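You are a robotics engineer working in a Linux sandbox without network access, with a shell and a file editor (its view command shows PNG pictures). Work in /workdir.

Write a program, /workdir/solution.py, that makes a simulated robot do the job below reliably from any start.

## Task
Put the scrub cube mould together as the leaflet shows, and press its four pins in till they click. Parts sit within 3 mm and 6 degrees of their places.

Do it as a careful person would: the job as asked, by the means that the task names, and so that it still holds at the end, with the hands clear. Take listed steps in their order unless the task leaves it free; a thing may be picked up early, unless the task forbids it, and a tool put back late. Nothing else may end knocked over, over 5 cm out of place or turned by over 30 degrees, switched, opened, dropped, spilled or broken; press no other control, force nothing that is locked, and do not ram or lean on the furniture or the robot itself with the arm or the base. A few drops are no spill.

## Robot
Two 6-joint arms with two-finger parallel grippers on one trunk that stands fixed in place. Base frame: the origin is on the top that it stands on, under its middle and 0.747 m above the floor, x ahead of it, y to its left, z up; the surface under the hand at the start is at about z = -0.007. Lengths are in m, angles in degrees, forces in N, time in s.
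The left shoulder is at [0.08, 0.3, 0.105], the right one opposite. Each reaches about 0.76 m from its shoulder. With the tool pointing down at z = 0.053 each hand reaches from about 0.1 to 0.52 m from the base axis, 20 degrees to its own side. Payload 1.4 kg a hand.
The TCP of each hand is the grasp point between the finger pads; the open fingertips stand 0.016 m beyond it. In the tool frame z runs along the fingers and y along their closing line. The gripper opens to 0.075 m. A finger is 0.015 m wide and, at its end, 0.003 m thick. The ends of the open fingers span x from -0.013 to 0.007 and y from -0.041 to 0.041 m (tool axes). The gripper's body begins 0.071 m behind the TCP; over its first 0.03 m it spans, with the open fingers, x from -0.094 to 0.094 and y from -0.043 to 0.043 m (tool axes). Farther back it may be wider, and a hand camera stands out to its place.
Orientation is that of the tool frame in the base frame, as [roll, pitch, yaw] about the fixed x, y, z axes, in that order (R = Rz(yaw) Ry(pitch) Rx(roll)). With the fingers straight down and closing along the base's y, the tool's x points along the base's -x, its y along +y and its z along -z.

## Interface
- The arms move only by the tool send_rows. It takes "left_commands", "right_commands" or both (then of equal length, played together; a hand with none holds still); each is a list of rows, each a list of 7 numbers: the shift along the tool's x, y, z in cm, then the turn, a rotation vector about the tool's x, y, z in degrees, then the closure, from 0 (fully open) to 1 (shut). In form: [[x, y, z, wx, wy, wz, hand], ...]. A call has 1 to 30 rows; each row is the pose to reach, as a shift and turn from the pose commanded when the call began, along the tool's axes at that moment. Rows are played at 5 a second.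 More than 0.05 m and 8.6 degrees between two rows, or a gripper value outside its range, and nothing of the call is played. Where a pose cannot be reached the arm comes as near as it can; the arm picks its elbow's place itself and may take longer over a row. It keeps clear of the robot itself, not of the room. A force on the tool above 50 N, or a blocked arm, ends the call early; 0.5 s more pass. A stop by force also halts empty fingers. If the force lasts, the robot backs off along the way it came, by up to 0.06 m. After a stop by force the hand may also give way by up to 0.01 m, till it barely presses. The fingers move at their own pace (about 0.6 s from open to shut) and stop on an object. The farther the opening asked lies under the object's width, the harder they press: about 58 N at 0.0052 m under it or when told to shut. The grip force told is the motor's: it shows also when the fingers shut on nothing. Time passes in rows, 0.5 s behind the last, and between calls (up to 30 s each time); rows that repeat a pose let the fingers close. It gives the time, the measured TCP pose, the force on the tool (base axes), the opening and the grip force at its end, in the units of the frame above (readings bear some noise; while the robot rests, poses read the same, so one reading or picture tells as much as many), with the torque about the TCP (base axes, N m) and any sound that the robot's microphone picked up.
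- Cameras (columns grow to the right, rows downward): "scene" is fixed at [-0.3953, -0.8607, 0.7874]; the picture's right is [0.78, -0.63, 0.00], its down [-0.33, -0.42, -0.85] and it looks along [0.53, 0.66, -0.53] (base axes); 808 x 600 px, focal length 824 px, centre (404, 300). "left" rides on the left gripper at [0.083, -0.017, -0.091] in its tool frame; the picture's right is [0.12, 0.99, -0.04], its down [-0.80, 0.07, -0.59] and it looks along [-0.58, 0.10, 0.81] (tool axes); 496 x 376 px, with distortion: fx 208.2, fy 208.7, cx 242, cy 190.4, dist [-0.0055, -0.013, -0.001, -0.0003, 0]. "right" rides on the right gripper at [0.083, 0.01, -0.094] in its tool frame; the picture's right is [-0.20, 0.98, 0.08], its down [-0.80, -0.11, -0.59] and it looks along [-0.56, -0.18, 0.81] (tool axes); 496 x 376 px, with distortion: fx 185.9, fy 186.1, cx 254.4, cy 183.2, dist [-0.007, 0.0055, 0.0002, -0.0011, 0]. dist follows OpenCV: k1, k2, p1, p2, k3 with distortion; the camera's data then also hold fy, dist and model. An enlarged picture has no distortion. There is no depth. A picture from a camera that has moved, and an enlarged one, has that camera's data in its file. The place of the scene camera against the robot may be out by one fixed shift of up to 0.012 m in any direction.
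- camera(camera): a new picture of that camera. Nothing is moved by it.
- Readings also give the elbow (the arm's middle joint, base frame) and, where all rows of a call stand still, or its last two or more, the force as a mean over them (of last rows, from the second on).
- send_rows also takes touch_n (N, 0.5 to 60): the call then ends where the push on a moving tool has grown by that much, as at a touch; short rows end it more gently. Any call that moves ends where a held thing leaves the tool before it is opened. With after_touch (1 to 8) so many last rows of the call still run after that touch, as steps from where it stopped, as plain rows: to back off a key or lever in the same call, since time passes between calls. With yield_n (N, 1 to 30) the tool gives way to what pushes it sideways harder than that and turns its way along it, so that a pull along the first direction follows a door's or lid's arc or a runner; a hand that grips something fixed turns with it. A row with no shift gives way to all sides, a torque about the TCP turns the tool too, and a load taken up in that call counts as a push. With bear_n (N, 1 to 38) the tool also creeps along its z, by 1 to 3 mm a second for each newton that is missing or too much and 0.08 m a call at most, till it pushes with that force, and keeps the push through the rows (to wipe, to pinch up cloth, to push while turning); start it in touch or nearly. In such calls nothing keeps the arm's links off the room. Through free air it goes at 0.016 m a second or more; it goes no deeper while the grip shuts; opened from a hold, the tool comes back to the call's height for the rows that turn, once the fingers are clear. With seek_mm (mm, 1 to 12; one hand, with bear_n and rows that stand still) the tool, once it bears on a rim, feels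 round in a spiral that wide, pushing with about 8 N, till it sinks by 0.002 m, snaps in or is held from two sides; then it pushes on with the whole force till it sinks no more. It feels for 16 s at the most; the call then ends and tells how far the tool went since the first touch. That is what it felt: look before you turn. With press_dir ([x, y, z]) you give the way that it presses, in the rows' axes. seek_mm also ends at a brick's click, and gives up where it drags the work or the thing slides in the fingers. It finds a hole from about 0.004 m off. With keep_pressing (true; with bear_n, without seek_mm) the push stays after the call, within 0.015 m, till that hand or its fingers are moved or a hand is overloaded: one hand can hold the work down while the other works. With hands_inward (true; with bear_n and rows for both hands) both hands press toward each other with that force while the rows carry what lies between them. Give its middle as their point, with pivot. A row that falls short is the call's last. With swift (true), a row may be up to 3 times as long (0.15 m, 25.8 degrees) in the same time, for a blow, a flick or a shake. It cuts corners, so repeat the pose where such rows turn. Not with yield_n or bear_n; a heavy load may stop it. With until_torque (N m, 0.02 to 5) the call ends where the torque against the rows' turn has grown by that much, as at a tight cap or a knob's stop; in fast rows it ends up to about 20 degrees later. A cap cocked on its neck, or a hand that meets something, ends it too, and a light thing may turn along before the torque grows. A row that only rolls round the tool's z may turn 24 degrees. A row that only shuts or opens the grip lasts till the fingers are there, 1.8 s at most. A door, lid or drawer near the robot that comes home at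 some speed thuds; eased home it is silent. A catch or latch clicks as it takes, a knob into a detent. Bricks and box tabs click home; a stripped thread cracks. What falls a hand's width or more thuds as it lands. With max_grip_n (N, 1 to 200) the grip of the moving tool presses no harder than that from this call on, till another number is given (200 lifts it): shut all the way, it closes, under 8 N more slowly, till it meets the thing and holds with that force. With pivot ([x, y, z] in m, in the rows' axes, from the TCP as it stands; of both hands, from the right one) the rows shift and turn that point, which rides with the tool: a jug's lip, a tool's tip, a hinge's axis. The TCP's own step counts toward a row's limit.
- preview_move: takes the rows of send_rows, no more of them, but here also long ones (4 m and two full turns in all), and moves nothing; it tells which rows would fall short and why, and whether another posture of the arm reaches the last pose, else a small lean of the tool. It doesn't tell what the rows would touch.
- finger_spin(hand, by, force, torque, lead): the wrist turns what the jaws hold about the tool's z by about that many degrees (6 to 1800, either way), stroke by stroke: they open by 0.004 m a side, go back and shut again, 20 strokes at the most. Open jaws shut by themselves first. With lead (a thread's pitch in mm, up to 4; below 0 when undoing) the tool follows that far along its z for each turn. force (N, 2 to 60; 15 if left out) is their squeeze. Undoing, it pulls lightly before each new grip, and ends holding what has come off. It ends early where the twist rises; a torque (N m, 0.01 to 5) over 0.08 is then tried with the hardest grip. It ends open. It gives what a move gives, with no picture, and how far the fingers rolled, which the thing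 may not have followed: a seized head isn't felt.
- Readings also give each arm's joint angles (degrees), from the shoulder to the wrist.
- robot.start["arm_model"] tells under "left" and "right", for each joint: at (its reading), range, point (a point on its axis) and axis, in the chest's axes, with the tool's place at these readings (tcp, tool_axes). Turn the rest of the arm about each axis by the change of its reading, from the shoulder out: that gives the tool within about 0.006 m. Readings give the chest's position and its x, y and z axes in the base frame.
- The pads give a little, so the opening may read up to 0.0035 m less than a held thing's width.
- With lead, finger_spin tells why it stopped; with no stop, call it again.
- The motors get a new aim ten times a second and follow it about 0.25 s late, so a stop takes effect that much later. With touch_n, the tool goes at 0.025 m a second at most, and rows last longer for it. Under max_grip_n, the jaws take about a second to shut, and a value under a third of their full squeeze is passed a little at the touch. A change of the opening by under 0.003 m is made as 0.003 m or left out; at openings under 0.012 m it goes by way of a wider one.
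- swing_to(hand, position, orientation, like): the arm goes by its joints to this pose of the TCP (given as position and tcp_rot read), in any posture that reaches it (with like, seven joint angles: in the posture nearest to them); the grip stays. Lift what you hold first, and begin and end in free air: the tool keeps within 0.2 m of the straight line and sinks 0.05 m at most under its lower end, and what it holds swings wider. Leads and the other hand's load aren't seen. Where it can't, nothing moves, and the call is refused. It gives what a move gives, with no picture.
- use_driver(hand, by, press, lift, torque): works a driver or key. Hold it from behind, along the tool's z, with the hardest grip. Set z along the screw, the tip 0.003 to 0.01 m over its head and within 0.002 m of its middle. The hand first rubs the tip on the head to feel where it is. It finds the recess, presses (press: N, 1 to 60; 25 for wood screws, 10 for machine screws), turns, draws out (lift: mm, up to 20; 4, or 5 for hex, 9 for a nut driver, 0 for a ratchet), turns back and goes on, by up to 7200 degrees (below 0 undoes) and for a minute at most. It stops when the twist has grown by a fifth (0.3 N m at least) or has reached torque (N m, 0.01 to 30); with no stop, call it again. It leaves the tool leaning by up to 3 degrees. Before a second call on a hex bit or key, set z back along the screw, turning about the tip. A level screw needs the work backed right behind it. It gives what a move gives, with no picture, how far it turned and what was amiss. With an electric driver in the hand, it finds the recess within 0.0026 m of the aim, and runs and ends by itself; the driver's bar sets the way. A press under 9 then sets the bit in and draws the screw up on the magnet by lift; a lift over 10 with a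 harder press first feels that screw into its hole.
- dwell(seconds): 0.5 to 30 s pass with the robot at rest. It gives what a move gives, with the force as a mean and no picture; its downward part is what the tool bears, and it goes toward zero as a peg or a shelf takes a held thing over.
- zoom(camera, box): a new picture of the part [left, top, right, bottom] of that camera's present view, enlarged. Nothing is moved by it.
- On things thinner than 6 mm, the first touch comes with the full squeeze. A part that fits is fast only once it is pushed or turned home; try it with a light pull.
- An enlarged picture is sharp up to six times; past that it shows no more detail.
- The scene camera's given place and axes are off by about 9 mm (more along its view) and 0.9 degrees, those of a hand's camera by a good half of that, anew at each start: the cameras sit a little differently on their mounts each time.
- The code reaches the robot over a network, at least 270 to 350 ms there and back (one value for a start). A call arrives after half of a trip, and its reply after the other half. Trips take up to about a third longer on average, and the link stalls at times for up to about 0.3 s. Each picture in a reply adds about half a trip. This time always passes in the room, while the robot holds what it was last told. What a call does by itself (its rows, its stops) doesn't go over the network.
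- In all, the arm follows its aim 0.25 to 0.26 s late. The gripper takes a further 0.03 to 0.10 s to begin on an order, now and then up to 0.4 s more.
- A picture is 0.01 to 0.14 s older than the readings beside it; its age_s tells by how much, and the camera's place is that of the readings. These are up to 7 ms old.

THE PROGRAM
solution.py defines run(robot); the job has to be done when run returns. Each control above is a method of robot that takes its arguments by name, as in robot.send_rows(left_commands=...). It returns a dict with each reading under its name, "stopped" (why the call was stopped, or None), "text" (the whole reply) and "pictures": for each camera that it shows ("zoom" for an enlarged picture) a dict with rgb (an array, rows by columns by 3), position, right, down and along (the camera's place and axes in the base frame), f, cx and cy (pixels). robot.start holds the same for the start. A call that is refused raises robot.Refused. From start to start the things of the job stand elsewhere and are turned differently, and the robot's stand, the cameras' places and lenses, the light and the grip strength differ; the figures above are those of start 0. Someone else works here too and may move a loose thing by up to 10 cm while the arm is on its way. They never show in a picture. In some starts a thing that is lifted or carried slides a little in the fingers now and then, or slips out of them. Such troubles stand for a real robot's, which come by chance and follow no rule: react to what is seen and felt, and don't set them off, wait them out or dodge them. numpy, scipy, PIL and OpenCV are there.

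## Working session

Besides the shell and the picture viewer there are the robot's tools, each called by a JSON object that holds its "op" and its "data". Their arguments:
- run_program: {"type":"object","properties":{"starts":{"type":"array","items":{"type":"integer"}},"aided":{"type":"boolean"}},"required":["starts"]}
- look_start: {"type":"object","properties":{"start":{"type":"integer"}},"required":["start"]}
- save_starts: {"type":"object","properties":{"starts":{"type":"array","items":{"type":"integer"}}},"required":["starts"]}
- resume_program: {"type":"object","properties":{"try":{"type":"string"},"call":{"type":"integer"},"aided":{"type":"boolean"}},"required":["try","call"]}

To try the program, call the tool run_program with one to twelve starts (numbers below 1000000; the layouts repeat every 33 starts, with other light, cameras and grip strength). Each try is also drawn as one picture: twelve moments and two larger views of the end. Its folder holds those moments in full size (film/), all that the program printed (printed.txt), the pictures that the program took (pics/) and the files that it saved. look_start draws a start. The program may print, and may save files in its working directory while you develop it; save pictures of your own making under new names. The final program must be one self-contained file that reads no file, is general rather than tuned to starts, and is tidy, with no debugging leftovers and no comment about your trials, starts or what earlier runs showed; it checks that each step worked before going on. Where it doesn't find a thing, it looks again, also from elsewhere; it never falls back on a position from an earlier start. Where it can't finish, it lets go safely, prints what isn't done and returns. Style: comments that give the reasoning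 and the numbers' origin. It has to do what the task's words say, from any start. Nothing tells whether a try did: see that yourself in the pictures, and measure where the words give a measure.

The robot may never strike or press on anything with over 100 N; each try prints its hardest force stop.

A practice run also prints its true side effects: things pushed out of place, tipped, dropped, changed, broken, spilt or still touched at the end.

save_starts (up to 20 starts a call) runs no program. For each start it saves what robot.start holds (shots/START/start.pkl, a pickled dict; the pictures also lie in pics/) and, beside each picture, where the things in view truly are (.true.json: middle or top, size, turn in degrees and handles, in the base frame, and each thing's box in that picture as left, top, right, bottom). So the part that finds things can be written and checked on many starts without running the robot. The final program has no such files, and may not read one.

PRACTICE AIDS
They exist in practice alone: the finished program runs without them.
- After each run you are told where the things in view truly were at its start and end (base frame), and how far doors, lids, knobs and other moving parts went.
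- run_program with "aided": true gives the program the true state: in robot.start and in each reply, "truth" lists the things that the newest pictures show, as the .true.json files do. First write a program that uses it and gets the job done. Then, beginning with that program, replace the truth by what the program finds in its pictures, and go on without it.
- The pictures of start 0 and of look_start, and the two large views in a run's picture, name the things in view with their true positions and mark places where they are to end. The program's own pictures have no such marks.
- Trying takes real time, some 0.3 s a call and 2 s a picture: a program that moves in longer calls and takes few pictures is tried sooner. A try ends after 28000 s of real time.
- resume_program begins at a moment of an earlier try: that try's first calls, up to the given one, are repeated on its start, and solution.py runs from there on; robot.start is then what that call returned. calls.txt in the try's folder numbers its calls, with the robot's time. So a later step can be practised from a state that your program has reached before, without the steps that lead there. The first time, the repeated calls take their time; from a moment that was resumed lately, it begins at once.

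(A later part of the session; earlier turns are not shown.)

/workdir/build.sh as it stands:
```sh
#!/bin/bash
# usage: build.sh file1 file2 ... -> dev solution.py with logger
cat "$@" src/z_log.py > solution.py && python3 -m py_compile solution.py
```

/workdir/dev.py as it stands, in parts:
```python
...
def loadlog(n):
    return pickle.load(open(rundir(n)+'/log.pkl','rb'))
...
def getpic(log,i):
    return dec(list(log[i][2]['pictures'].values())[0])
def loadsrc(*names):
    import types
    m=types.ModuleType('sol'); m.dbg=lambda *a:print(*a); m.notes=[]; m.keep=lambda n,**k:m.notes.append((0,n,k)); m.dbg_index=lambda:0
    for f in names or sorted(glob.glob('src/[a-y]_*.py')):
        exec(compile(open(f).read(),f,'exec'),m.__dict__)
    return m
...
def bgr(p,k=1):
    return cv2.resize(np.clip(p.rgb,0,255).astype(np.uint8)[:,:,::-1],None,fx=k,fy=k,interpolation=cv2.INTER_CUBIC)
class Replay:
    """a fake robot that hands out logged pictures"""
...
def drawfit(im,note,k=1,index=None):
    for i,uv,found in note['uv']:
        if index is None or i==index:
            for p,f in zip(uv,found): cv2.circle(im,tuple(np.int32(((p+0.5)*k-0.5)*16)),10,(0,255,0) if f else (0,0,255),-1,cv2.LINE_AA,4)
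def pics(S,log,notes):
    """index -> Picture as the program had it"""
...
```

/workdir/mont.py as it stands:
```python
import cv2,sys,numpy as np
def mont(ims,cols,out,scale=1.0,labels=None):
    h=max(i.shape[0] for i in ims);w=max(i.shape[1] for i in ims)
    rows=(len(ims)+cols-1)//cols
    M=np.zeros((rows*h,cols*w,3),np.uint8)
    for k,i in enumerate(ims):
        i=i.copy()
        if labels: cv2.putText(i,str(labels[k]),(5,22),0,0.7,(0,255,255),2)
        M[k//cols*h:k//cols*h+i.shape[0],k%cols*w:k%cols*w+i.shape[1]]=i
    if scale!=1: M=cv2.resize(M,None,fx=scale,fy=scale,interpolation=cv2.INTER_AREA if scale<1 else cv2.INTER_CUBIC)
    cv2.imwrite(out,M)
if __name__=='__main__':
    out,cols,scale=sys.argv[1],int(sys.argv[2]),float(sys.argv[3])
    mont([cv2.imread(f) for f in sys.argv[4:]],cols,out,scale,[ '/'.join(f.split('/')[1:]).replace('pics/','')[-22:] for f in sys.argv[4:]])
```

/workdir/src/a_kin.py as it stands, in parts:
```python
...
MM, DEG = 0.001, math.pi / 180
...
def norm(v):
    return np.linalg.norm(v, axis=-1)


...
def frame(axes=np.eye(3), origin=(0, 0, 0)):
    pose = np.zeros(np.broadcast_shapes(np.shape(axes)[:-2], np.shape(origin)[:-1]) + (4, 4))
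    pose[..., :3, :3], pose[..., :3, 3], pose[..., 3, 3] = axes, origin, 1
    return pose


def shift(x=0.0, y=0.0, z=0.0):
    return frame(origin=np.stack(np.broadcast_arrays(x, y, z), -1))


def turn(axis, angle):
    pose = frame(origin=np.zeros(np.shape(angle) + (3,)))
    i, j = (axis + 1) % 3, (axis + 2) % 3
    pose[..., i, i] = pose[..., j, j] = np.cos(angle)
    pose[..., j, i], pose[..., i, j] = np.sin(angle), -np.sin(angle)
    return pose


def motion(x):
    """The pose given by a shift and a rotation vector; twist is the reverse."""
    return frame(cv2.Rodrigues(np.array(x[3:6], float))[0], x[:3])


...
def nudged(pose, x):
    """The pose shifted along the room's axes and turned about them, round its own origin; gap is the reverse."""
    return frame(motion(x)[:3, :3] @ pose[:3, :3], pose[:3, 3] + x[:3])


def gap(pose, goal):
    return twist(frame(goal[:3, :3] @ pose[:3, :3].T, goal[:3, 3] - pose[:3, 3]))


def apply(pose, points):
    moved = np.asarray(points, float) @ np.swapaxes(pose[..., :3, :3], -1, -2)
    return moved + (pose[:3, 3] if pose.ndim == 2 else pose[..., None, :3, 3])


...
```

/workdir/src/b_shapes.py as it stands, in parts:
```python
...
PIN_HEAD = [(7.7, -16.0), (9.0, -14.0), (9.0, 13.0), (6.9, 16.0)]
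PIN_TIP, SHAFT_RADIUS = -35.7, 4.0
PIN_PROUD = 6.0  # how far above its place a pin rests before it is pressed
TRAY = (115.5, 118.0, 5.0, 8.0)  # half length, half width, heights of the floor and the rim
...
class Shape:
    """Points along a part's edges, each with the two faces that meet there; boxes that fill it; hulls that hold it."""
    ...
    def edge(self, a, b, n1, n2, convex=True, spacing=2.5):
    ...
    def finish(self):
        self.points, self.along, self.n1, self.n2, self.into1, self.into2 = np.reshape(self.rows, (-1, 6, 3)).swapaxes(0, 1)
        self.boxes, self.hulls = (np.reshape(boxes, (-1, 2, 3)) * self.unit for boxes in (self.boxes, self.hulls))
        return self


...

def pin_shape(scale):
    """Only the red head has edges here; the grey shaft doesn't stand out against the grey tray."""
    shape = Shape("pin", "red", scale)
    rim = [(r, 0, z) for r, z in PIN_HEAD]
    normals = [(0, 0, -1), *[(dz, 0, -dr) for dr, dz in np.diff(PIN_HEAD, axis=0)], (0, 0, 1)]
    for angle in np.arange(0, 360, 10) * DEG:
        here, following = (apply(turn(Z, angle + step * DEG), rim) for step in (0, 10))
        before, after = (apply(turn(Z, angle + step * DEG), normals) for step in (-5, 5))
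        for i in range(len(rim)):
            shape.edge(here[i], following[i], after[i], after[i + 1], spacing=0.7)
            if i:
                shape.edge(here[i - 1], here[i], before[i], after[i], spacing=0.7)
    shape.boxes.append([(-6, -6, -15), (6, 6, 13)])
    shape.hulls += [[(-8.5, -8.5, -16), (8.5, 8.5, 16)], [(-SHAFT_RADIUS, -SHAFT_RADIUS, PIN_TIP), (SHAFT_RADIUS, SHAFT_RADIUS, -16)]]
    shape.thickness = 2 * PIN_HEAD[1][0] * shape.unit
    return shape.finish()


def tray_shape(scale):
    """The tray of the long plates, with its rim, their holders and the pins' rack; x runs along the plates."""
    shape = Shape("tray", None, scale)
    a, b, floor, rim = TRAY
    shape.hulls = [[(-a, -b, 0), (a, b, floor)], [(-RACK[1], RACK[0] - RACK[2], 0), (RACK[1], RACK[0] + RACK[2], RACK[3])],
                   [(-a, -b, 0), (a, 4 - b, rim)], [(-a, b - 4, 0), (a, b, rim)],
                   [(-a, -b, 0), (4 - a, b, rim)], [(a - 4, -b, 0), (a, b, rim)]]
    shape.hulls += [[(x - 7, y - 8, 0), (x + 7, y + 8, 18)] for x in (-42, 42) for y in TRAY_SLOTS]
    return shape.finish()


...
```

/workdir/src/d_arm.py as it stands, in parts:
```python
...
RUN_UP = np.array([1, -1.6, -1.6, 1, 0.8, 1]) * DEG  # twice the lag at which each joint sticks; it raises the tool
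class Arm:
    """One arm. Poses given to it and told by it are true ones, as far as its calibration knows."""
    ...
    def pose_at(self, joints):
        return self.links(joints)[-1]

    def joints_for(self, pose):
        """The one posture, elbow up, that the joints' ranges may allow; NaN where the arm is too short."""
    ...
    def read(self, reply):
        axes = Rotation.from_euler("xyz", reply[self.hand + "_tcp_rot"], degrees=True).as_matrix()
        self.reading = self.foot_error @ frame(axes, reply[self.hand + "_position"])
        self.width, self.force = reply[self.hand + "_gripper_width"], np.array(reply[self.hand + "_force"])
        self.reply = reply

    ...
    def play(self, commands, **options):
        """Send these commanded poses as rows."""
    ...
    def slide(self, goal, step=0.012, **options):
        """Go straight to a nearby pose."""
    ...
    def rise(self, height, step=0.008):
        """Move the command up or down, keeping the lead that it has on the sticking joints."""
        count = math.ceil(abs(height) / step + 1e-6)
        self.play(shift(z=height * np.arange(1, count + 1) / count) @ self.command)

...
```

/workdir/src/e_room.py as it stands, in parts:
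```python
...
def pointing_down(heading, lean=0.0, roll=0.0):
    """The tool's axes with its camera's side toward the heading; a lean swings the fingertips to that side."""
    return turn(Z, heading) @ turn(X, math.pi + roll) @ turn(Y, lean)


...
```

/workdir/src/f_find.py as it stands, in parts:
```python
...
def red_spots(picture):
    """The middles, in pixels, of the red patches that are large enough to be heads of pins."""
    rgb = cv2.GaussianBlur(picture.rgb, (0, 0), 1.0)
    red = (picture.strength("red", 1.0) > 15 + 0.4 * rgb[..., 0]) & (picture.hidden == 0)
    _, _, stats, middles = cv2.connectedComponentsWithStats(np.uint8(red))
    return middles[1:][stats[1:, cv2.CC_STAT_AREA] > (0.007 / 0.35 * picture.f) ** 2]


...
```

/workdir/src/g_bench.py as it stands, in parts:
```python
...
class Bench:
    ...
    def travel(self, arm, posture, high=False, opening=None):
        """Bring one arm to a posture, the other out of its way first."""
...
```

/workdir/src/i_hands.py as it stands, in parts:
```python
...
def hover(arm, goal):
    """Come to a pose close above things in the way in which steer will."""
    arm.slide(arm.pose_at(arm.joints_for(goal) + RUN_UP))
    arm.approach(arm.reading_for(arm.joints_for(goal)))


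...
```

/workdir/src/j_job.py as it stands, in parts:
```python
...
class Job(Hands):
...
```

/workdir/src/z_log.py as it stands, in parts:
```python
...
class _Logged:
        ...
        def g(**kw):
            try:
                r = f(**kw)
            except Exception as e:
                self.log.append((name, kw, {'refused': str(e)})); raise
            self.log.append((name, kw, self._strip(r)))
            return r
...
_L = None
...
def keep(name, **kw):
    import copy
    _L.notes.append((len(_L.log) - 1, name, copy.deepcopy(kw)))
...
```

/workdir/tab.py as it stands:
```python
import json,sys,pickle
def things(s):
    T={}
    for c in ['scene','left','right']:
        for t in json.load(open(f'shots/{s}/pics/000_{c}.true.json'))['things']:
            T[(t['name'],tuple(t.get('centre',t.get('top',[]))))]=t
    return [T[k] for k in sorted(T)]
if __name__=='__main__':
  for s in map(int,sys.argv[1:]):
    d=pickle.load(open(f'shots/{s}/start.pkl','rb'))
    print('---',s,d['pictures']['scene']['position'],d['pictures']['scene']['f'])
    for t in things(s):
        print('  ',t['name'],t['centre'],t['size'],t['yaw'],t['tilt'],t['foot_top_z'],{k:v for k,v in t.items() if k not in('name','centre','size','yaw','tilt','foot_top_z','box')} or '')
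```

```bash
cd /workdir && cat > show.py <<'E'
"""show.py run i j k ... : logged pictures with the last fits drawn"""
import sys
from dev import *
S=loadsrc(); a=sys.argv[1:]; k=1.0; cols=3; raw=False
while a[0].startswith('-'):
    o=a.pop(0)
    if o=='-k': k=float(a.pop(0))
    if o=='-c': cols=int(a.pop(0))
    if o=='-r': raw=True
log,notes=loadlog('runs/'+a[0]); ims=[]
for i in map(int,a[1:]):
    im=cv2.resize(getpic(log,i)['rgb'][:,:,::-1].copy(),None,fx=k,fy=k,interpolation=cv2.INTER_CUBIC)
    fs=[n for j,m,n in notes if m=='fit' and any(u[0]==i for u in n['uv'])]
    for n in ([] if raw else fs[-2:] if len(fs)<=3 else fs[-1:]): drawfit(im,n,k,i)
    cv2.putText(im,str(i),(5,18),0,.6,(0,255,255),2); ims.append(im)
mont(ims,min(cols,len(ims)),'v/show.png',1)
E
python3 show.py 012_start12 6 9 29 36 42 43; head -12 runs/012_start12/calls.txt; tail -45 runs/012_start12/calls.txt | tr '\n' ';' | cut -c1-1200
```

```text
1 1.0 s swing_to
2 5.5 s send_rows
3 6.5 s swing_to
4 10.1 s send_rows
5 10.5 s zoom
6 15.9 s send_rows
7 20.8 s send_rows
8 22.5 s send_rows
9 22.8 s zoom
10 28.5 s send_rows
11 30.9 s send_rows
12 31.3 s zoom
360 576.8 s send_rows;361 578.7 s send_rows;362 583.7 s send_rows;363 586.4 s send_rows;364 590.5 s send_rows;365 590.8 s zoom;366 593.4 s send_rows;367 593.7 s zoom;368 598.8 s send_rows;369 600.1 s send_rows;370 600.4 s zoom;371 605.5 s send_rows;372 605.8 s zoom;373 610.9 s send_rows;374 611.9 s send_rows;375 612.3 s zoom;376 616.4 s send_rows;377 616.7 s zoom;378 621.8 s send_rows;379 622.1 s zoom;380 624.8 s send_rows;381 625.2 s zoom;382 630.4 s send_rows;383 632.9 s send_rows;384 633.3 s zoom;385 640.2 s send_rows;386 642.2 s send_rows;387 647.1 s send_rows;388 652.0 s send_rows;389 653.6 s send_rows;390 654.0 s zoom;391 655.2 s send_rows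;392 657.3 s send_rows;393 657.6 s zoom;394 659.9 s send_rows;395 660.2 s zoom;396 662.5 s send_rows;397 662.8 s zoom;398 664.6 s send_rows;399 666.3 s send_rows;400 668.6 s send_rows;401 673.5 s send_rows;402 674.7 s send_rows;403 675.0 s zoom;404 675.6 s zoom;
```

View /workdir/v/show.png

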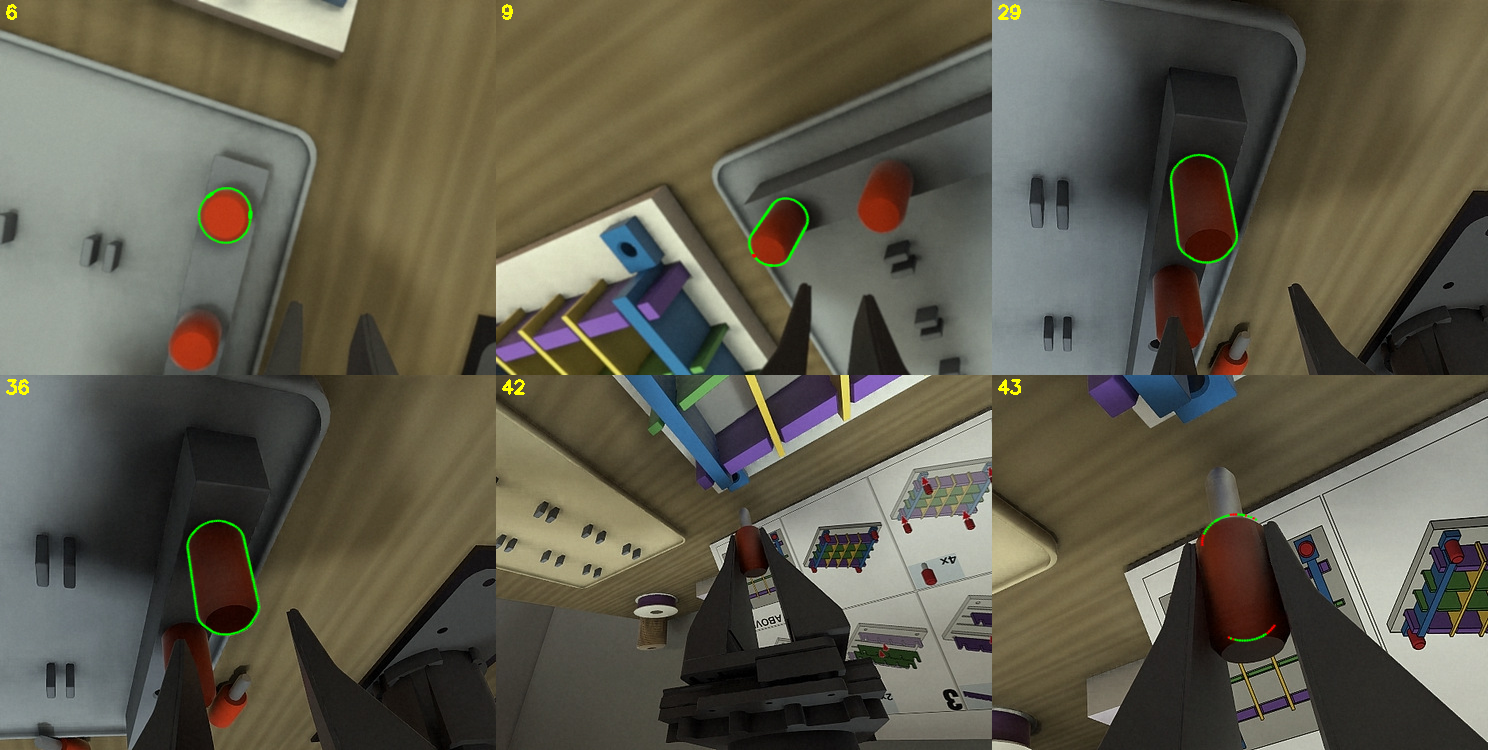

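```bash
cd /workdir && cat > exp/f3.py <<'E'
import sys; sys.path.insert(0,'.')
from dev import *
from scipy.spatial.transform import Rotation as R
S=loadsrc(); np.set_printoptions(precision=2)
log=[]
for r in sys.argv[1].split(','):
    l,notes=loadlog('runs/'+r); off=len(log)-1 if log else 0; log+=l[1:] if log else l
hand=sys.argv[2]; a,b=int(sys.argv[3])+off,int(sys.argv[4])+off
rb=Replay(log)
arm=S.Arm(rb,hand); cmd=None; rec=[]
for i,(n,kw,r) in enumerate(log):
    tag='idle'
    if n=='swing_to' and kw['hand']==hand:
        cmd=S.frame(R.from_euler('xyz',kw['orientation'],degrees=True).as_matrix(),kw['position'])
    elif n=='send_rows' and hand+'_commands' in kw:
        row=np.array(kw[hand+'_commands'][-1]); cmd=cmd@S.motion(np.r_[row[:3]/100,row[3:6]*S.DEG]); tag='mv%2d'%len(kw[hand+'_commands'])
    if n=='zoom': continue
    arm.read(r)
    if a<=i<=b and tag!='idle': print(i-off,tag,r.get('time_s'),'cmd',cmd[:3,3]*1000,'off',S.gap(cmd,arm.reading)[:3]*1000,(arm.joints_for(arm.reading)-arm.joints_for(cmd))/S.DEG,np.array(r[hand+'_joint angles'])[S.JOINTS]-arm.joints_for(cmd)/S.DEG,r[hand+'_force'])
E
python3 exp/f3.py 011_start12,012_start12 right 26 42; python3 exp/f3.py 011_start12 right 300 321
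```

```text
26 mv20 647.1 cmd [ 429.13 -334.18  208.45] off [-0.03 -0.72  0.35] [-0.17 -0.23  0.26 -0.3  -0.04  0.38] [-0.13 -0.16  0.16 -0.25 -0.03  0.42] [-1.0, 0.0, -1.0]
27 mv20 652.0 cmd [271.07 132.25 119.13] off [ 2.43 -3.35  3.17] [-0.46 -0.71  0.52  0.04 -0.05 -0.07] [-0.46 -0.83  0.6  -0.02 -0.07 -0.1 ] [-5.3, -12.1, -5.9]
28 mv 4 653.6 cmd [220.16 162.91 106.69] off [ 2.64 -4.61  1.31] [-0.41 -1.61  2.55 -1.1   0.17 -0.24] [-0.44 -1.67  2.67 -1.18  0.19 -0.27] [-0.6, -2.4, -1.4]
30 mv 1 655.2 cmd [219.25 169.43 106.  ] off [ 1.05 -3.63 -3.6 ] [-0.17 -0.48  1.55 -0.53  0.3   0.22] [-0.19 -0.46  1.56 -0.52  0.28  0.17] [6.1, 13.0, 3.3]
31 mv 6 657.3 cmd [225.27 166.15  85.65] off [-1.67  0.25  2.65] [ 0.24 -0.69  0.67 -0.49  0.2   0.37] [ 0.21 -0.65  0.66 -0.44  0.19  0.37] [-0.5, -0.2, -0.2]
33 mv 6 659.9 cmd [228.65 165.11  82.64] off [0.15 0.49 3.86] [ 0.08 -0.54  0.13 -0.19  0.23  0.03] [ 0.1  -0.5   0.13 -0.2   0.18  0.02] [-0.6, -0.5, 0.6]
35 mv 6 662.5 cmd [226.84 164.45  81.75] off [-0.44 -0.05  2.25] [ 0.15 -0.79  0.92 -0.69  0.33  0.1 ] [ 0.12 -0.79  0.99 -0.71  0.37  0.07] [-0.7, 0.4, 1.5]
37 mv 4 664.6 cmd [226.84 164.45  54.53] off [-2.34 -0.65 -2.13] [ 0.32 -0.37  1.1  -0.71  0.31  0.18] [ 0.32 -0.4   1.06 -0.67  0.37  0.17] [5.8, 12.5, 2.1]
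38 mv 3 666.3 cmd [226.84 164.45  54.53] off [ 0.06 -1.15 -2.63] [ 0.03 -0.23  0.97 -0.66  0.26 -0.01] [ 0.02 -0.3   1.06 -0.77  0.17 -0.03] [-0.4, 2.1, 1.0]
39 mv 7 668.6 cmd [226.84 164.45 104.53] off [0.26 0.25 0.07] [ 0.06 -0.7   1.29 -1.05  0.23 -0.01] [ 0.02 -0.7   1.29 -1.1   0.17 -0.03] [-0.1, 0.3, -0.2]
40 mv20 673.5 cmd [ 374.69 -108.61  108.69] off [-2.69  2.81 -0.69] [ 0.46  0.25 -0.22  0.43 -0.29  0.06] [ 0.48  0.24 -0.19  0.44 -0.28  0.11] [7.3, 4.2, 3.6]
41 mv 2 674.7 cmd [ 374.69 -108.61  108.69] off [-2.39  2.11 -1.19] [ 0.3   0.29 -0.17  0.41 -0.36  0.13] [ 0.28  0.24 -0.19  0.44 -0.28  0.11] [1.6, 2.2, 0.9]
300 mv 7 500.1 cmd [ 210.91 -322.25   91.23] off [-0.91  0.05 -1.63] [-0.16  0.17  0.29 -0.07 -0.08 -0.13] [-0.21  0.26  0.32 -0.03 -0.03 -0.14] [2.4, 1.8, -1.6]
301 mv20 505.0 cmd [296.27  -0.16 125.34] off [-0.97 -3.64  2.16] [-0.47 -0.52  0.16  0.54 -0.63 -0.53] [-0.39 -0.6   0.21  0.5  -0.63 -0.54] [-3.0, -4.6, -3.1]
302 mv 3 506.5 cmd [289.85  21.35 108.28] off [ 1.15 -4.25 -0.18] [-0.5  -0.52  0.75 -0.17 -0.07 -0.43] [-0.5  -0.49  0.83 -0.22 -0.16 -0.5 ] [-2.7, -8.7, -4.3]
304 mv 2 508.5 cmd [288.88  21.33  95.94] off [ 1.32 -2.13  1.76] [-0.46 -0.37  0.12  0.07 -0.32 -0.26] [-0.49 -0.44  0.19  0.03 -0.35 -0.22] [1.4, -0.3, 4.9]
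306 mv 1 510.2 cmd [288.08  23.8   87.94] off [ 0.52 -2.7   1.56] [-0.39 -0.76  0.73 -0.35 -0.31 -0.43] [-0.37 -0.85  0.72 -0.37 -0.35 -0.38] [0.6, 0.8, 0.7]
308 mv 1 511.9 cmd [289.6   24.38  87.73] off [-0.6  -1.98 -0.93] [-0.17 -0.28  0.58 -0.19 -0.23 -0.31] [-0.19 -0.25  0.55 -0.19 -0.24 -0.36] [-2.3, -7.0, -2.8]
310 mv 1 513.6 cmd [290.85  23.69  89.02] off [ 0.35 -1.19 -2.02] [-0.06 -0.    0.46 -0.35  0.14 -0.3 ] [-0.02 -0.04  0.55 -0.32  0.16 -0.24] [0.3, 1.6, -0.2]
312 mv 1 515.4 cmd [291.44  21.73  90.42] off [-0.14  0.17 -2.82] [ 0.11  0.17  0.4  -0.44  0.2   0.07] [ 0.12  0.16  0.46 -0.51  0.18 -0.01] [3.7, 7.7, 2.0]
314 mv 1 517.1 cmd [291.95  20.1   91.63] off [ 1.35 -0.6  -1.83] [-0.14  0.12  0.26 -0.35  0.16  0.  ] [-0.11  0.07  0.29 -0.36  0.15 -0.  ] [1.2, 2.2, -0.1]
316 mv 1 518.8 cmd [290.42  20.74  90.9 ] off [ 1.68 -0.84 -1.7 ] [-0.24  0.16  0.16 -0.25  0.07 -0.06] [-0.22  0.14  0.27 -0.32  0.07 -0.12] [0.7, 0.7, -0.2]
318 mv 1 520.5 cmd [289.03  22.07  91.31] off [ 0.97 -1.17 -2.21] [-0.27  0.08  0.38 -0.33 -0.15 -0.09] [-0.23  0.08  0.3  -0.22 -0.17 -0.02] [4.7, 4.2, 0.3]
320 mv 1 522.2 cmd [289.82  22.12  91.46] off [ 0.18 -1.22 -2.46] [-0.1   0.08  0.42 -0.22  0.06  0.14] [-0.12  0.14  0.38 -0.16 -0.01  0.14] [0.8, -0.2, -1.2]
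321 mv16 526.3 cmd [289.82  22.12  46.61] off [ 0.98 -0.12  6.19] [-0.06 -0.72 -0.35  0.47  0.15 -0.09] [-0.02 -0.69 -0.31  0.46  0.19 -0.16] [-0.5, 2.8, 3.4]
```

```bash
cd /workdir && cat > exp/e9.py <<'E'


def run(robot):
    job = Job(robot); arm = job.arms[0]; rnd = np.random.default_rng(1)
    def runup(c, shares): arm.play(arm.pose_at(arm.joints_for(c) + np.outer(shares, RUN_UP)))
    T = np.r_[1, 1, 1, 0, 0, 0]
    ways = {"plain": lambda g: arm.play([nudged(arm.command, g)]),
            "trans": lambda g: arm.play([nudged(arm.command, g * T)]),
            "tr0.6": lambda g: arm.play([nudged(arm.command, g * T * 0.6)]),
            "slowt": lambda g: arm.play([nudged(arm.command, g * T * k / 4) for k in (1, 2, 3, 4, 4)]),
            "runup": lambda g: runup(nudged(arm.command, g * T), (1, 1, .6, .25, 0, 0)),
            "slowr": lambda g: runup(nudged(arm.command, g * T), (1, 1, .7, .5, .35, .25, .18, .12, .07, .03, 0))}
    for p, h, l in [((0.35, 0.05, 0.09), 90, 0), ((0.28, 0.0, 0.09), 180, -20)]:
        for name, way in ways.items():
            for rep in range(2):
                goal = shift(*(p + rnd.normal(size=3) * (0.02, 0.02, 0))) @ pointing_down(h * DEG, l * DEG)
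                job.travel(arm, arm.joints_for(shift(z=0.02) @ goal))
                if name in ("runup", "slowr"): hover(arm, goal)
                else: arm.slide(goal)
                errs = [gap(goal, arm.pose)]
                for k in range(5):
                    way(gap(arm.pose, goal)); errs.append(gap(goal, arm.pose))
                before = arm.pose; arm.rise(-0.006, 0.003); errs.append(gap(before, arm.pose))
                keep("servo", name=name, errs=np.array(errs)) if False else _L.notes.append((0, name, np.array(errs)))
E
./build.sh src/[a-y]_*.py exp/e9.py
```

```text
(no output)
```

{"op": "run_program", "data": {"starts": [12,20], "aided": true}}

```text
start 12: the program ran to its end; ended at 131 s after 86 calls; force stops 0; side effects: none; picture: runs/013_start12/film.png
truly, at the start (base frame, m): side wall middle [0.37, 0.227, 0.026], turned -94.0 degrees; side wall middle [0.413, 0.224, 0.026], turned 86.0 degrees; long divider middle [0.284, 0.234, 0.026], turned -94.0 degrees; long divider middle [0.327, 0.23, 0.026], turned -94.0 degrees; end wall middle [0.34, -0.33, 0.021], turned 84.0 degrees; end wall middle [0.388, -0.336, 0.021], turned 84.0 degrees; cross divider middle [0.211, -0.316, 0.021], turned 84.0 degrees; cross divider middle [0.254, -0.321, 0.021], turned 102.0 degrees; cross divider middle [0.296, -0.325, 0.021], turned 84.0 degrees; locking pin middle [0.191, 0.31, 0.007], turned 172.0 degrees; locking pin middle [0.295, 0.36, 0.011], turned 26.0 degrees; locking pin middle [0.234, 0.212, 0.032], turned -94.0 degrees; locking pin middle [0.23, 0.162, 0.032], turned -94.0 degrees; mould end tray middle [0.3, -0.326, 0.007], turned -96.0 degrees; mould side tray middle [0.324, 0.23, 0.012], turned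 -94.0 degrees; card pack middle [0.611, -0.301, 0.013], turned -97.0 degrees
truly, at the end (base frame, m): side wall middle [0.37, 0.227, 0.026], turned -94.0 degrees; side wall middle [0.413, 0.224, 0.026], turned 86.0 degrees; long divider middle [0.284, 0.234, 0.026], turned -94.0 degrees; long divider middle [0.327, 0.23, 0.026], turned -94.0 degrees; end wall middle [0.34, -0.33, 0.021], turned 84.0 degrees; end wall middle [0.388, -0.336, 0.021], turned 84.0 degrees; cross divider middle [0.211, -0.316, 0.021], turned 84.0 degrees; cross divider middle [0.254, -0.321, 0.021], turned 102.0 degrees; cross divider middle [0.296, -0.325, 0.021], turned 84.0 degrees; locking pin middle [0.191, 0.31, 0.007], turned 172.0 degrees; locking pin middle [0.295, 0.36, 0.011], turned 26.0 degrees; locking pin middle [0.234, 0.212, 0.032], turned -94.0 degrees; locking pin middle [0.23, 0.162, 0.032], turned -94.0 degrees; mould base middle [0.292, -0.023, 0.007], turned -94.0 degrees; cube mould leaflet middle [0.571, -0.011, 0.13], turned -93.0 degrees; mould side tray middle [0.324, 0.23, 0.012], turned -94.0 degrees

start 20: the program ran to its end; ended at 130 s after 86 calls; force stops 0; side effects: none; picture: runs/013_start20/film.png
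truly, at the start (base frame, m): side wall middle [0.322, 0.294, 0.021], turned -84.0 degrees; side wall middle [0.366, 0.299, 0.021], turned 96.0 degrees; long divider middle [0.235, 0.285, 0.021], turned -84.0 degrees; long divider middle [0.279, 0.289, 0.021], turned -84.0 degrees; end wall middle [0.385, -0.26, 0.016], turned 77.0 degrees; end wall middle [0.433, -0.27, 0.016], turned 77.0 degrees; cross divider middle [0.256, -0.231, 0.016], turned 77.0 degrees; cross divider middle [0.299, -0.24, 0.016], turned 77.0 degrees; cross divider middle [0.342, -0.25, 0.016], turned 77.0 degrees; locking pin middle [0.201, 0.383, 0.007], turned -95.0 degrees; locking pin middle [0.164, 0.298, 0.01], turned 9.0 degrees; locking pin middle [0.189, 0.254, 0.028], turned -110.0 degrees; locking pin middle [0.194, 0.204, 0.028], turned -84.0 degrees; mould end tray middle [0.345, -0.251, 0.002], turned -103.0 degrees; mould side tray middle [0.276, 0.289, 0.007], turned -84.0 degrees; mailer bundle middle [0.577, 0.473, 0.073], turned -86.0 degrees
truly, at the end (base frame, m): side wall middle [0.322, 0.294, 0.021], turned -84.0 degrees; side wall middle [0.366, 0.299, 0.021], turned 96.0 degrees; long divider middle [0.235, 0.285, 0.021], turned -84.0 degrees; long divider middle [0.279, 0.289, 0.021], turned -84.0 degrees; end wall middle [0.385, -0.26, 0.016], turned 77.0 degrees; end wall middle [0.433, -0.27, 0.016], turned 77.0 degrees; cross divider middle [0.256, -0.231, 0.016], turned 77.0 degrees; cross divider middle [0.299, -0.24, 0.016], turned 77.0 degrees; cross divider middle [0.342, -0.25, 0.016], turned 77.0 degrees; locking pin middle [0.201, 0.383, 0.007], turned -95.0 degrees; locking pin middle [0.164, 0.298, 0.01], turned 9.0 degrees; locking pin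 middle [0.189, 0.254, 0.028], turned -110.0 degrees; locking pin middle [0.194, 0.204, 0.028], turned -84.0 degrees; mould base middle [0.29, 0.034, 0.002], turned -84.0 degrees; cube mould leaflet middle [0.576, 0.083, 0.125], turned -86.0 degrees; mould end tray middle [0.345, -0.251, 0.002], turned -103.0 degrees
```

```bash
cd /workdir; tail -n 8 runs/013_start12/printed.txt | cut -c1-150; python3 - <<'E'
from dev import *
np.set_printoptions(precision=1)
for s in (12,20):
    log,notes=loadlog('runs/013_start%d'%s)
    for i,n,e in notes:
        print(s,n,'xy',np.linalg.norm(e[:,:2],axis=1)*1000,'z',e[:,2]*1000,'rot',e[-2,3:]*57.3)
E
```

```text
    self.play([self.reading_for(joints) for joints in (*way, way[-1], way[-1])])
    ~~~~~~~~~^^^^^^^^^^^^^^^^^^^^^^^^^^^^^^^^^^^^^^^^^^^^^^^^^^^^^^^^^^^^^^^^^^^
  File "solution.py", line 581, in play
    raise Setback(f"the {self.hand} arm was stopped: {self.reply['stopped'] or 'out of reach'}")
<run_path>.Setback: the left arm was stopped: out of reach

wall 127 cpu 0 calls 87
                                                                                                                                                      
12 plain xy [1.  0.4 0.6 0.1 0.3 1.5 1.8] z [ 1.8 -0.2 -1.8 -2.  -1.9  1.7 -5.7] rot [-0.1 -0.2  0. ]
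12 plain xy [1.  0.9 0.7 0.6 0.4 0.2 0.3] z [-0.7 -0.6  1.  -0.5  0.2  0.5 -4.2] rot [-0.   0.1  0. ]
12 trans xy [1.2 0.5 1.1 1.  0.8 1.3 2.1] z [ 3.2 -0.9 -0.8 -0.7  0.   0.3 -4.6] rot [-0.1 -0.  -0.2]
12 trans xy [0.9 0.6 0.8 0.7 1.3 0.8 1.6] z [ 2.3 -0.6 -0.2 -0.4 -0.3 -0.7 -6.9] rot [0. 0. 0.]
12 tr0.6 xy [2.1 0.2 1.1 1.4 0.8 0.3 1.1] z [-2.8 -1.  -0.4 -0.7 -0.5 -0.1 -4.1] rot [0.1 0.3 0. ]
12 tr0.6 xy [1.6 1.  0.7 1.  0.6 0.6 0.8] z [-1.4 -2.4 -0.9 -0.5 -0.6  0.  -4.4] rot [ 0.2  0.3 -0.1]
12 slowt xy [0.6 0.7 0.4 1.1 0.8 0.7 0.7] z [-1.1 -1.3 -0.4  1.7 -0.4 -0.4 -5. ] rot [0.3 0.4 0. ]
12 slowt xy [1.5 0.7 0.4 0.4 1.6 0.4 0.2] z [-1.7 -0.7 -0.5 -0.1  2.8  0.3 -5. ] rot [ 0.2  0.2 -0.1]
12 runup xy [0.9 1.1 0.3 0.5 1.4 0.7 0.7] z [ 2.5 -0.   0.1  1.3 -1.3 -0.4 -6.2] rot [-0.2 -0.6 -0.1]
12 runup xy [1.2 1.1 0.8 0.9 0.9 0.6 0.3] z [ 0.9  0.5 -0.6  1.7 -0.9  0.3 -5.9] rot [ 0.  -0.3  0.1]
20 plain xy [0.4 1.2 0.6 0.6 0.7 0.5 1. ] z [ 2.1  0.3 -1.2 -2.   0.6  0.4 -5.5] rot [-0.   0.   0.1]
20 plain xy [0.9 0.8 0.1 0.7 0.8 0.7 0.9] z [-2.  -1.  -0.2 -0.3  1.   1.8 -5.1] rot [-0.3 -0.1  0.1]
20 trans xy [1.7 1.4 1.4 0.9 0.8 0.7 1.2] z [ 3.1 -0.6 -2.2  0.6  0.7 -0.4 -5.6] rot [-0.2 -0.1  0.1]
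20 trans xy [1.2 0.3 0.4 0.3 0.3 1.2 0.3] z [ 2.4  0.4  0.3 -0.1 -0.1  0.1 -5.5] rot [-0.3 -0.2  0.2]
20 tr0.6 xy [0.6 0.7 0.7 0.4 0.4 0.8 0.8] z [-0.1  0.1  0.1 -0.4 -0.5 -0.3 -5.2] rot [0.2 0.3 0. ]
20 tr0.6 xy [1.3 1.1 0.3 0.3 0.5 0.3 0.7] z [ 2.3  1.5  0.4  0.4 -0.4 -0.7 -5.3] rot [0.  0.  0.1]
20 slowt xy [0.6 0.3 0.8 0.9 0.6 0.8 0.1] z [-1.1 -1.  -0.5 -0.5  1.8  1.7 -5.3] rot [0.1 0.2 0.1]
20 slowt xy [1.6 0.3 0.3 0.3 0.2 0.  0.6] z [-0.9 -0.  -0.  -0.  -0.  -0.1 -4.3] rot [0.3 0.3 0.2]
20 runup xy [1.2 1.  0.9 0.5 1.3 1.1 1.2] z [ 3.6 -3.2  2.2 -0.8  0.2  1.8 -7.1] rot [-0.2 -0.5  0.1]
20 runup xy [2.5 1.6 0.6 0.5 0.4 1.  1.1] z [ 3.2  0.4 -1.3  0.4 -1.3  0.6 -5.2] rot [ 0.1 -0.4  0.1]
```

```bash
cd /workdir && grep STOP runs/013_start*/printed.txt | cut -c1-600; python3 - <<'E'
from dev import *
from scipy.spatial.transform import Rotation as R
S=loadsrc(); np.set_printoptions(precision=1)
log,notes=loadlog('runs/013_start12'); arm=S.Arm(Replay(log),'left'); print(arm.limits.T/S.DEG)
for i,(n,kw,r) in enumerate(log):
    if n=='swing_to' and kw['hand']=='left': cmd=S.frame(R.from_euler('xyz',kw['orientation'],degrees=True).as_matrix(),kw['position'])
    elif n=='send_rows' and 'left_commands' in kw:
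        P=[cmd@S.motion(np.r_[row[:3]/100,row[3:6]*S.DEG]) for row in np.array(kw['left_commands'])]
        if i>=len(log)-2:
            for p in P: print(i,arm.joints_for(p)/S.DEG,p[:3,3]*1000)
            print(r['left_joint angles'])
        cmd=P[-1]
E
```

```text
runs/013_start12/printed.txt:[86] STOP None ['left hand out of reach, approached as far as the arm can: row 3 (row 3: joint 4 at its end (1 is at the shoulder); short by 0.008 m and 0.0 degrees)', "left joints allow a turn about the tool's z of: [70.0, 0.0]"]
runs/013_start20/printed.txt:[86] STOP None ['left hand out of reach, approached as far as the arm can: row 3 (row 3: joint 4 at its end (1 is at the shoulder); short by 0.009 m and 0.0 degrees)', "left joints allow a turn about the tool's z of: [70.0, 0.0]"]
[[-148.  -88.    2.  -88.    2. -118.]
 [ 173.  118.  175.   88.  178.  118.]]
85 [ 45.7  29.4  74.8  74.7  90.  -44.3] [343.8  52.9  92.1]
85 [ 45.7  29.4  75.3  74.2  90.  -44.3] [343.8  52.9  90.1]
85 [ 45.7  29.4  75.7  73.8  90.  -44.3] [343.8  52.9  88.1]
[45.9, 29.0, 0.0, 75.9, 73.8, 90.2, -44.0]
86 [ 45.1  35.   63.9  79.8  90.2 -44.8] [362.5  40.8 101.8]
86 [ 44.3  41.1  51.8  85.9  90.1 -45.6] [379.4  32.1 110.9]
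86 [ 43.6  47.1  39.7  91.9  90.  -46.4] [393.3  26.9 117.1]
86 [ 43.6  47.1  39.7  91.9  90.  -46.4] [393.3  26.9 117.1]
86 [ 43.6  47.1  39.7  91.9  90.  -46.4] [393.3  26.9 117.1]
[44.2, 43.1, 0.0, 47.4, 87.7, 90.4, -45.9]
```

```bash
cd /workdir && cat > exp/k8.py <<'E'
import sys; sys.path.insert(0,'.')
from dev import *
log,notes=loadlog('runs/012_start12')
ims=[]
for i,(x,y) in [(6,(226,215)),(9,(283,232)),(36,(224,203)),(43,(245,195))]:
    im=getpic(log,i)['rgb'][:,:,::-1]; h=125 if i==43 else 75
    c=im[max(0,y-h):y+h,x-h*2//3:x+h*2//3].astype(np.float32); c=255*(c/ np.percentile(c,99)).clip(0,1)**0.7
    ims.append(cv2.resize(c.astype(np.uint8),(400,600),interpolation=cv2.INTER_CUBIC))
mont(ims,4,'v/show.png',1)
im=getpic(log,36)['rgb'].astype(float)
print(im[200:203,186:200].mean(0).round().T); print(im[200:203,244:260].mean(0).round().T)
im=getpic(log,6)['rgb'].astype(float)
print(im[214:217,194:208].mean(0).round().T)
E
python3 exp/k8.py
```

```text
[[31. 31. 30. 36. 45. 69. 64. 66. 66. 65. 64. 62. 63. 65.]
 [31. 33. 32. 32. 32. 50. 30. 29. 28. 27. 27. 27. 26. 26.]
 [29. 32. 31. 31. 29. 43. 24. 21. 18. 18. 19. 21. 19. 19.]]
[[75. 76. 76. 74. 73. 73. 75. 78. 81. 73. 53. 53. 58. 66. 70. 68.]
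 [26. 25. 25. 23. 26. 27. 30. 35. 45. 50. 47. 59. 59. 66. 66. 61.]
 [12. 11. 10.  9. 10. 11. 11. 18. 31. 41. 42. 56. 58. 59. 54. 45.]]
[[120. 121. 120. 121. 126. 130. 132. 142. 153. 163. 173. 186. 192. 189.]
 [131. 126. 122. 120. 107.  89.  74.  64.  59.  59.  60.  57.  57.  58.]
 [123. 122. 118. 111.  95.  77.  55.  44.  34.  31.  30.  28.  27.  22.]]
```

View /workdir/v/show.png

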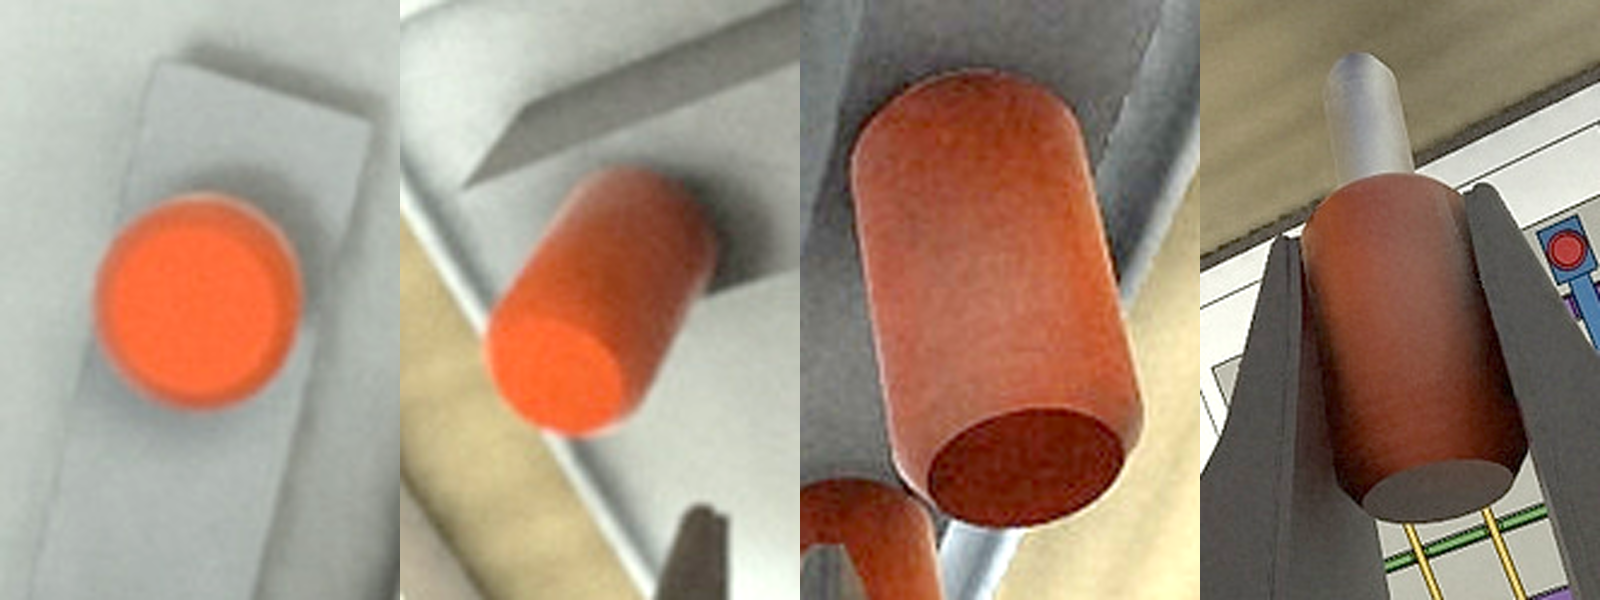

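```bash
cd /workdir && python3 - <<'E'
from tab import things
import numpy as np
r=[]
for s in range(33):
    T=things(s); g=lambda k:[t for t in T if t['name']==k][0]['size']
    sc=(g('side wall')[0]+g('end wall')[0]+g('cross divider')[0])/(.1968+.2028+.1506)
    p=[t for t in T if t['name']=='locking pin' and t['tilt']==0][0]; tr=[t for t in T if t['name']=='mould side tray'][0]
    r.append(np.r_[g('locking pin'),g('side wall'),g('end wall'),g('cross divider'),g('mould side tray'),p['foot_top_z'][0]-tr['foot_top_z'][0],p['foot_top_z'][1]-tr['foot_top_z'][0]]/sc*1000)
np.set_printoptions(precision=2,suppress=True,linewidth=200); print(np.mean(r,0)); print(np.std(r,0))
E
python3 - <<'E'
p='/workdir/src/b_shapes.py'; s=open(p).read()
a=s.index('def pin_shape'); b=s.index('def tray_shape')
s=s[:a]+'''def pin_shape(scale):
    shape = Shape("pin", "red", scale)
    for profile in (PIN_HEAD, PIN_SHAFT):
        rim = [(r, 0, z) for r, z in profile]
        normals = [(0, 0, -1), *[(dz, 0, -dr) for dr, dz in np.diff(profile, axis=0)], (0, 0, 1)]
        for angle in np.arange(0, 360, 10) * DEG:
            here, following = (apply(turn(Z, angle + step * DEG), rim) for step in (0, 10))
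            before, after = (apply(turn(Z, angle + step * DEG), normals) for step in (-5, 5))
            for i in range(len(rim) - (profile is PIN_SHAFT)):
                shape.edge(here[i], following[i], after[i], after[i + 1], spacing=0.7)
            for i in range(1, len(rim)):
                shape.edge(here[i - 1], here[i], before[i], after[i], spacing=0.7)
    shape.boxes += [[(-x, -y, -15), (x, y, 13)] for x, y in ((6.2, 6.2), (8, 3.5), (3.5, 8))]
    shape.hulls += [[(-8.5, -8.5, -16), (8.5, 8.5, 16)], [(-SHAFT_RADIUS, -SHAFT_RADIUS, PIN_TIP), (SHAFT_RADIUS, SHAFT_RADIUS, -16)]]
    shape.thickness = 2 * PIN_HEAD[1][0] * shape.unit
    return shape.finish()


'''+s[b:]
s=s.replace('''PIN_PROUD =''','''PIN_SHAFT = [(2.5, PIN_TIP), (SHAFT_RADIUS, -32.7), (SHAFT_RADIUS, -16.0)]
PIN_PROUD =''')
open(p,'w').write(s)
E
cat > exp/k9.py <<'E'
import sys; sys.path.insert(0,'.')
from dev import *
S=loadsrc(); ims=[]
for run,idx in [('010_start12',[55]),('010_start18',[59]),('010_start5',[57,63,71]),('010_start27',[57])]:
    log,notes=loadlog('runs/'+run); P=pics(S,log,notes)
    N=[i for i,n,k in notes if n=='pin']
    for i0 in idx:
      for i in N[N.index(i0):N.index(i0)+2]:
        sp=S.red_spots(P[i]); x,y=sp[np.argmin(S.norm(sp-(248,188)))].astype(int)
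        im=cv2.copyMakeBorder(bgr(P[i]),110,110,110,110,0)[y:y+220,x:x+220]; ims.append(cv2.resize(im,(396,396),interpolation=cv2.INTER_CUBIC))
mont(ims,4,'v/show.png',1)
E
python3 exp/k9.py
```

```text
[ 18.06  18.06  51.18 196.79   9.95  46.22 202.79  20.08  36.27 150.63   4.05  36.27 231.   236.    29.08   8.81  60.05]
[0.22 0.22 0.31 0.2  0.33 0.26 0.25 0.24 0.27 0.23 0.17 0.27 0.38 0.39 0.3  1.04 0.9 ]
```

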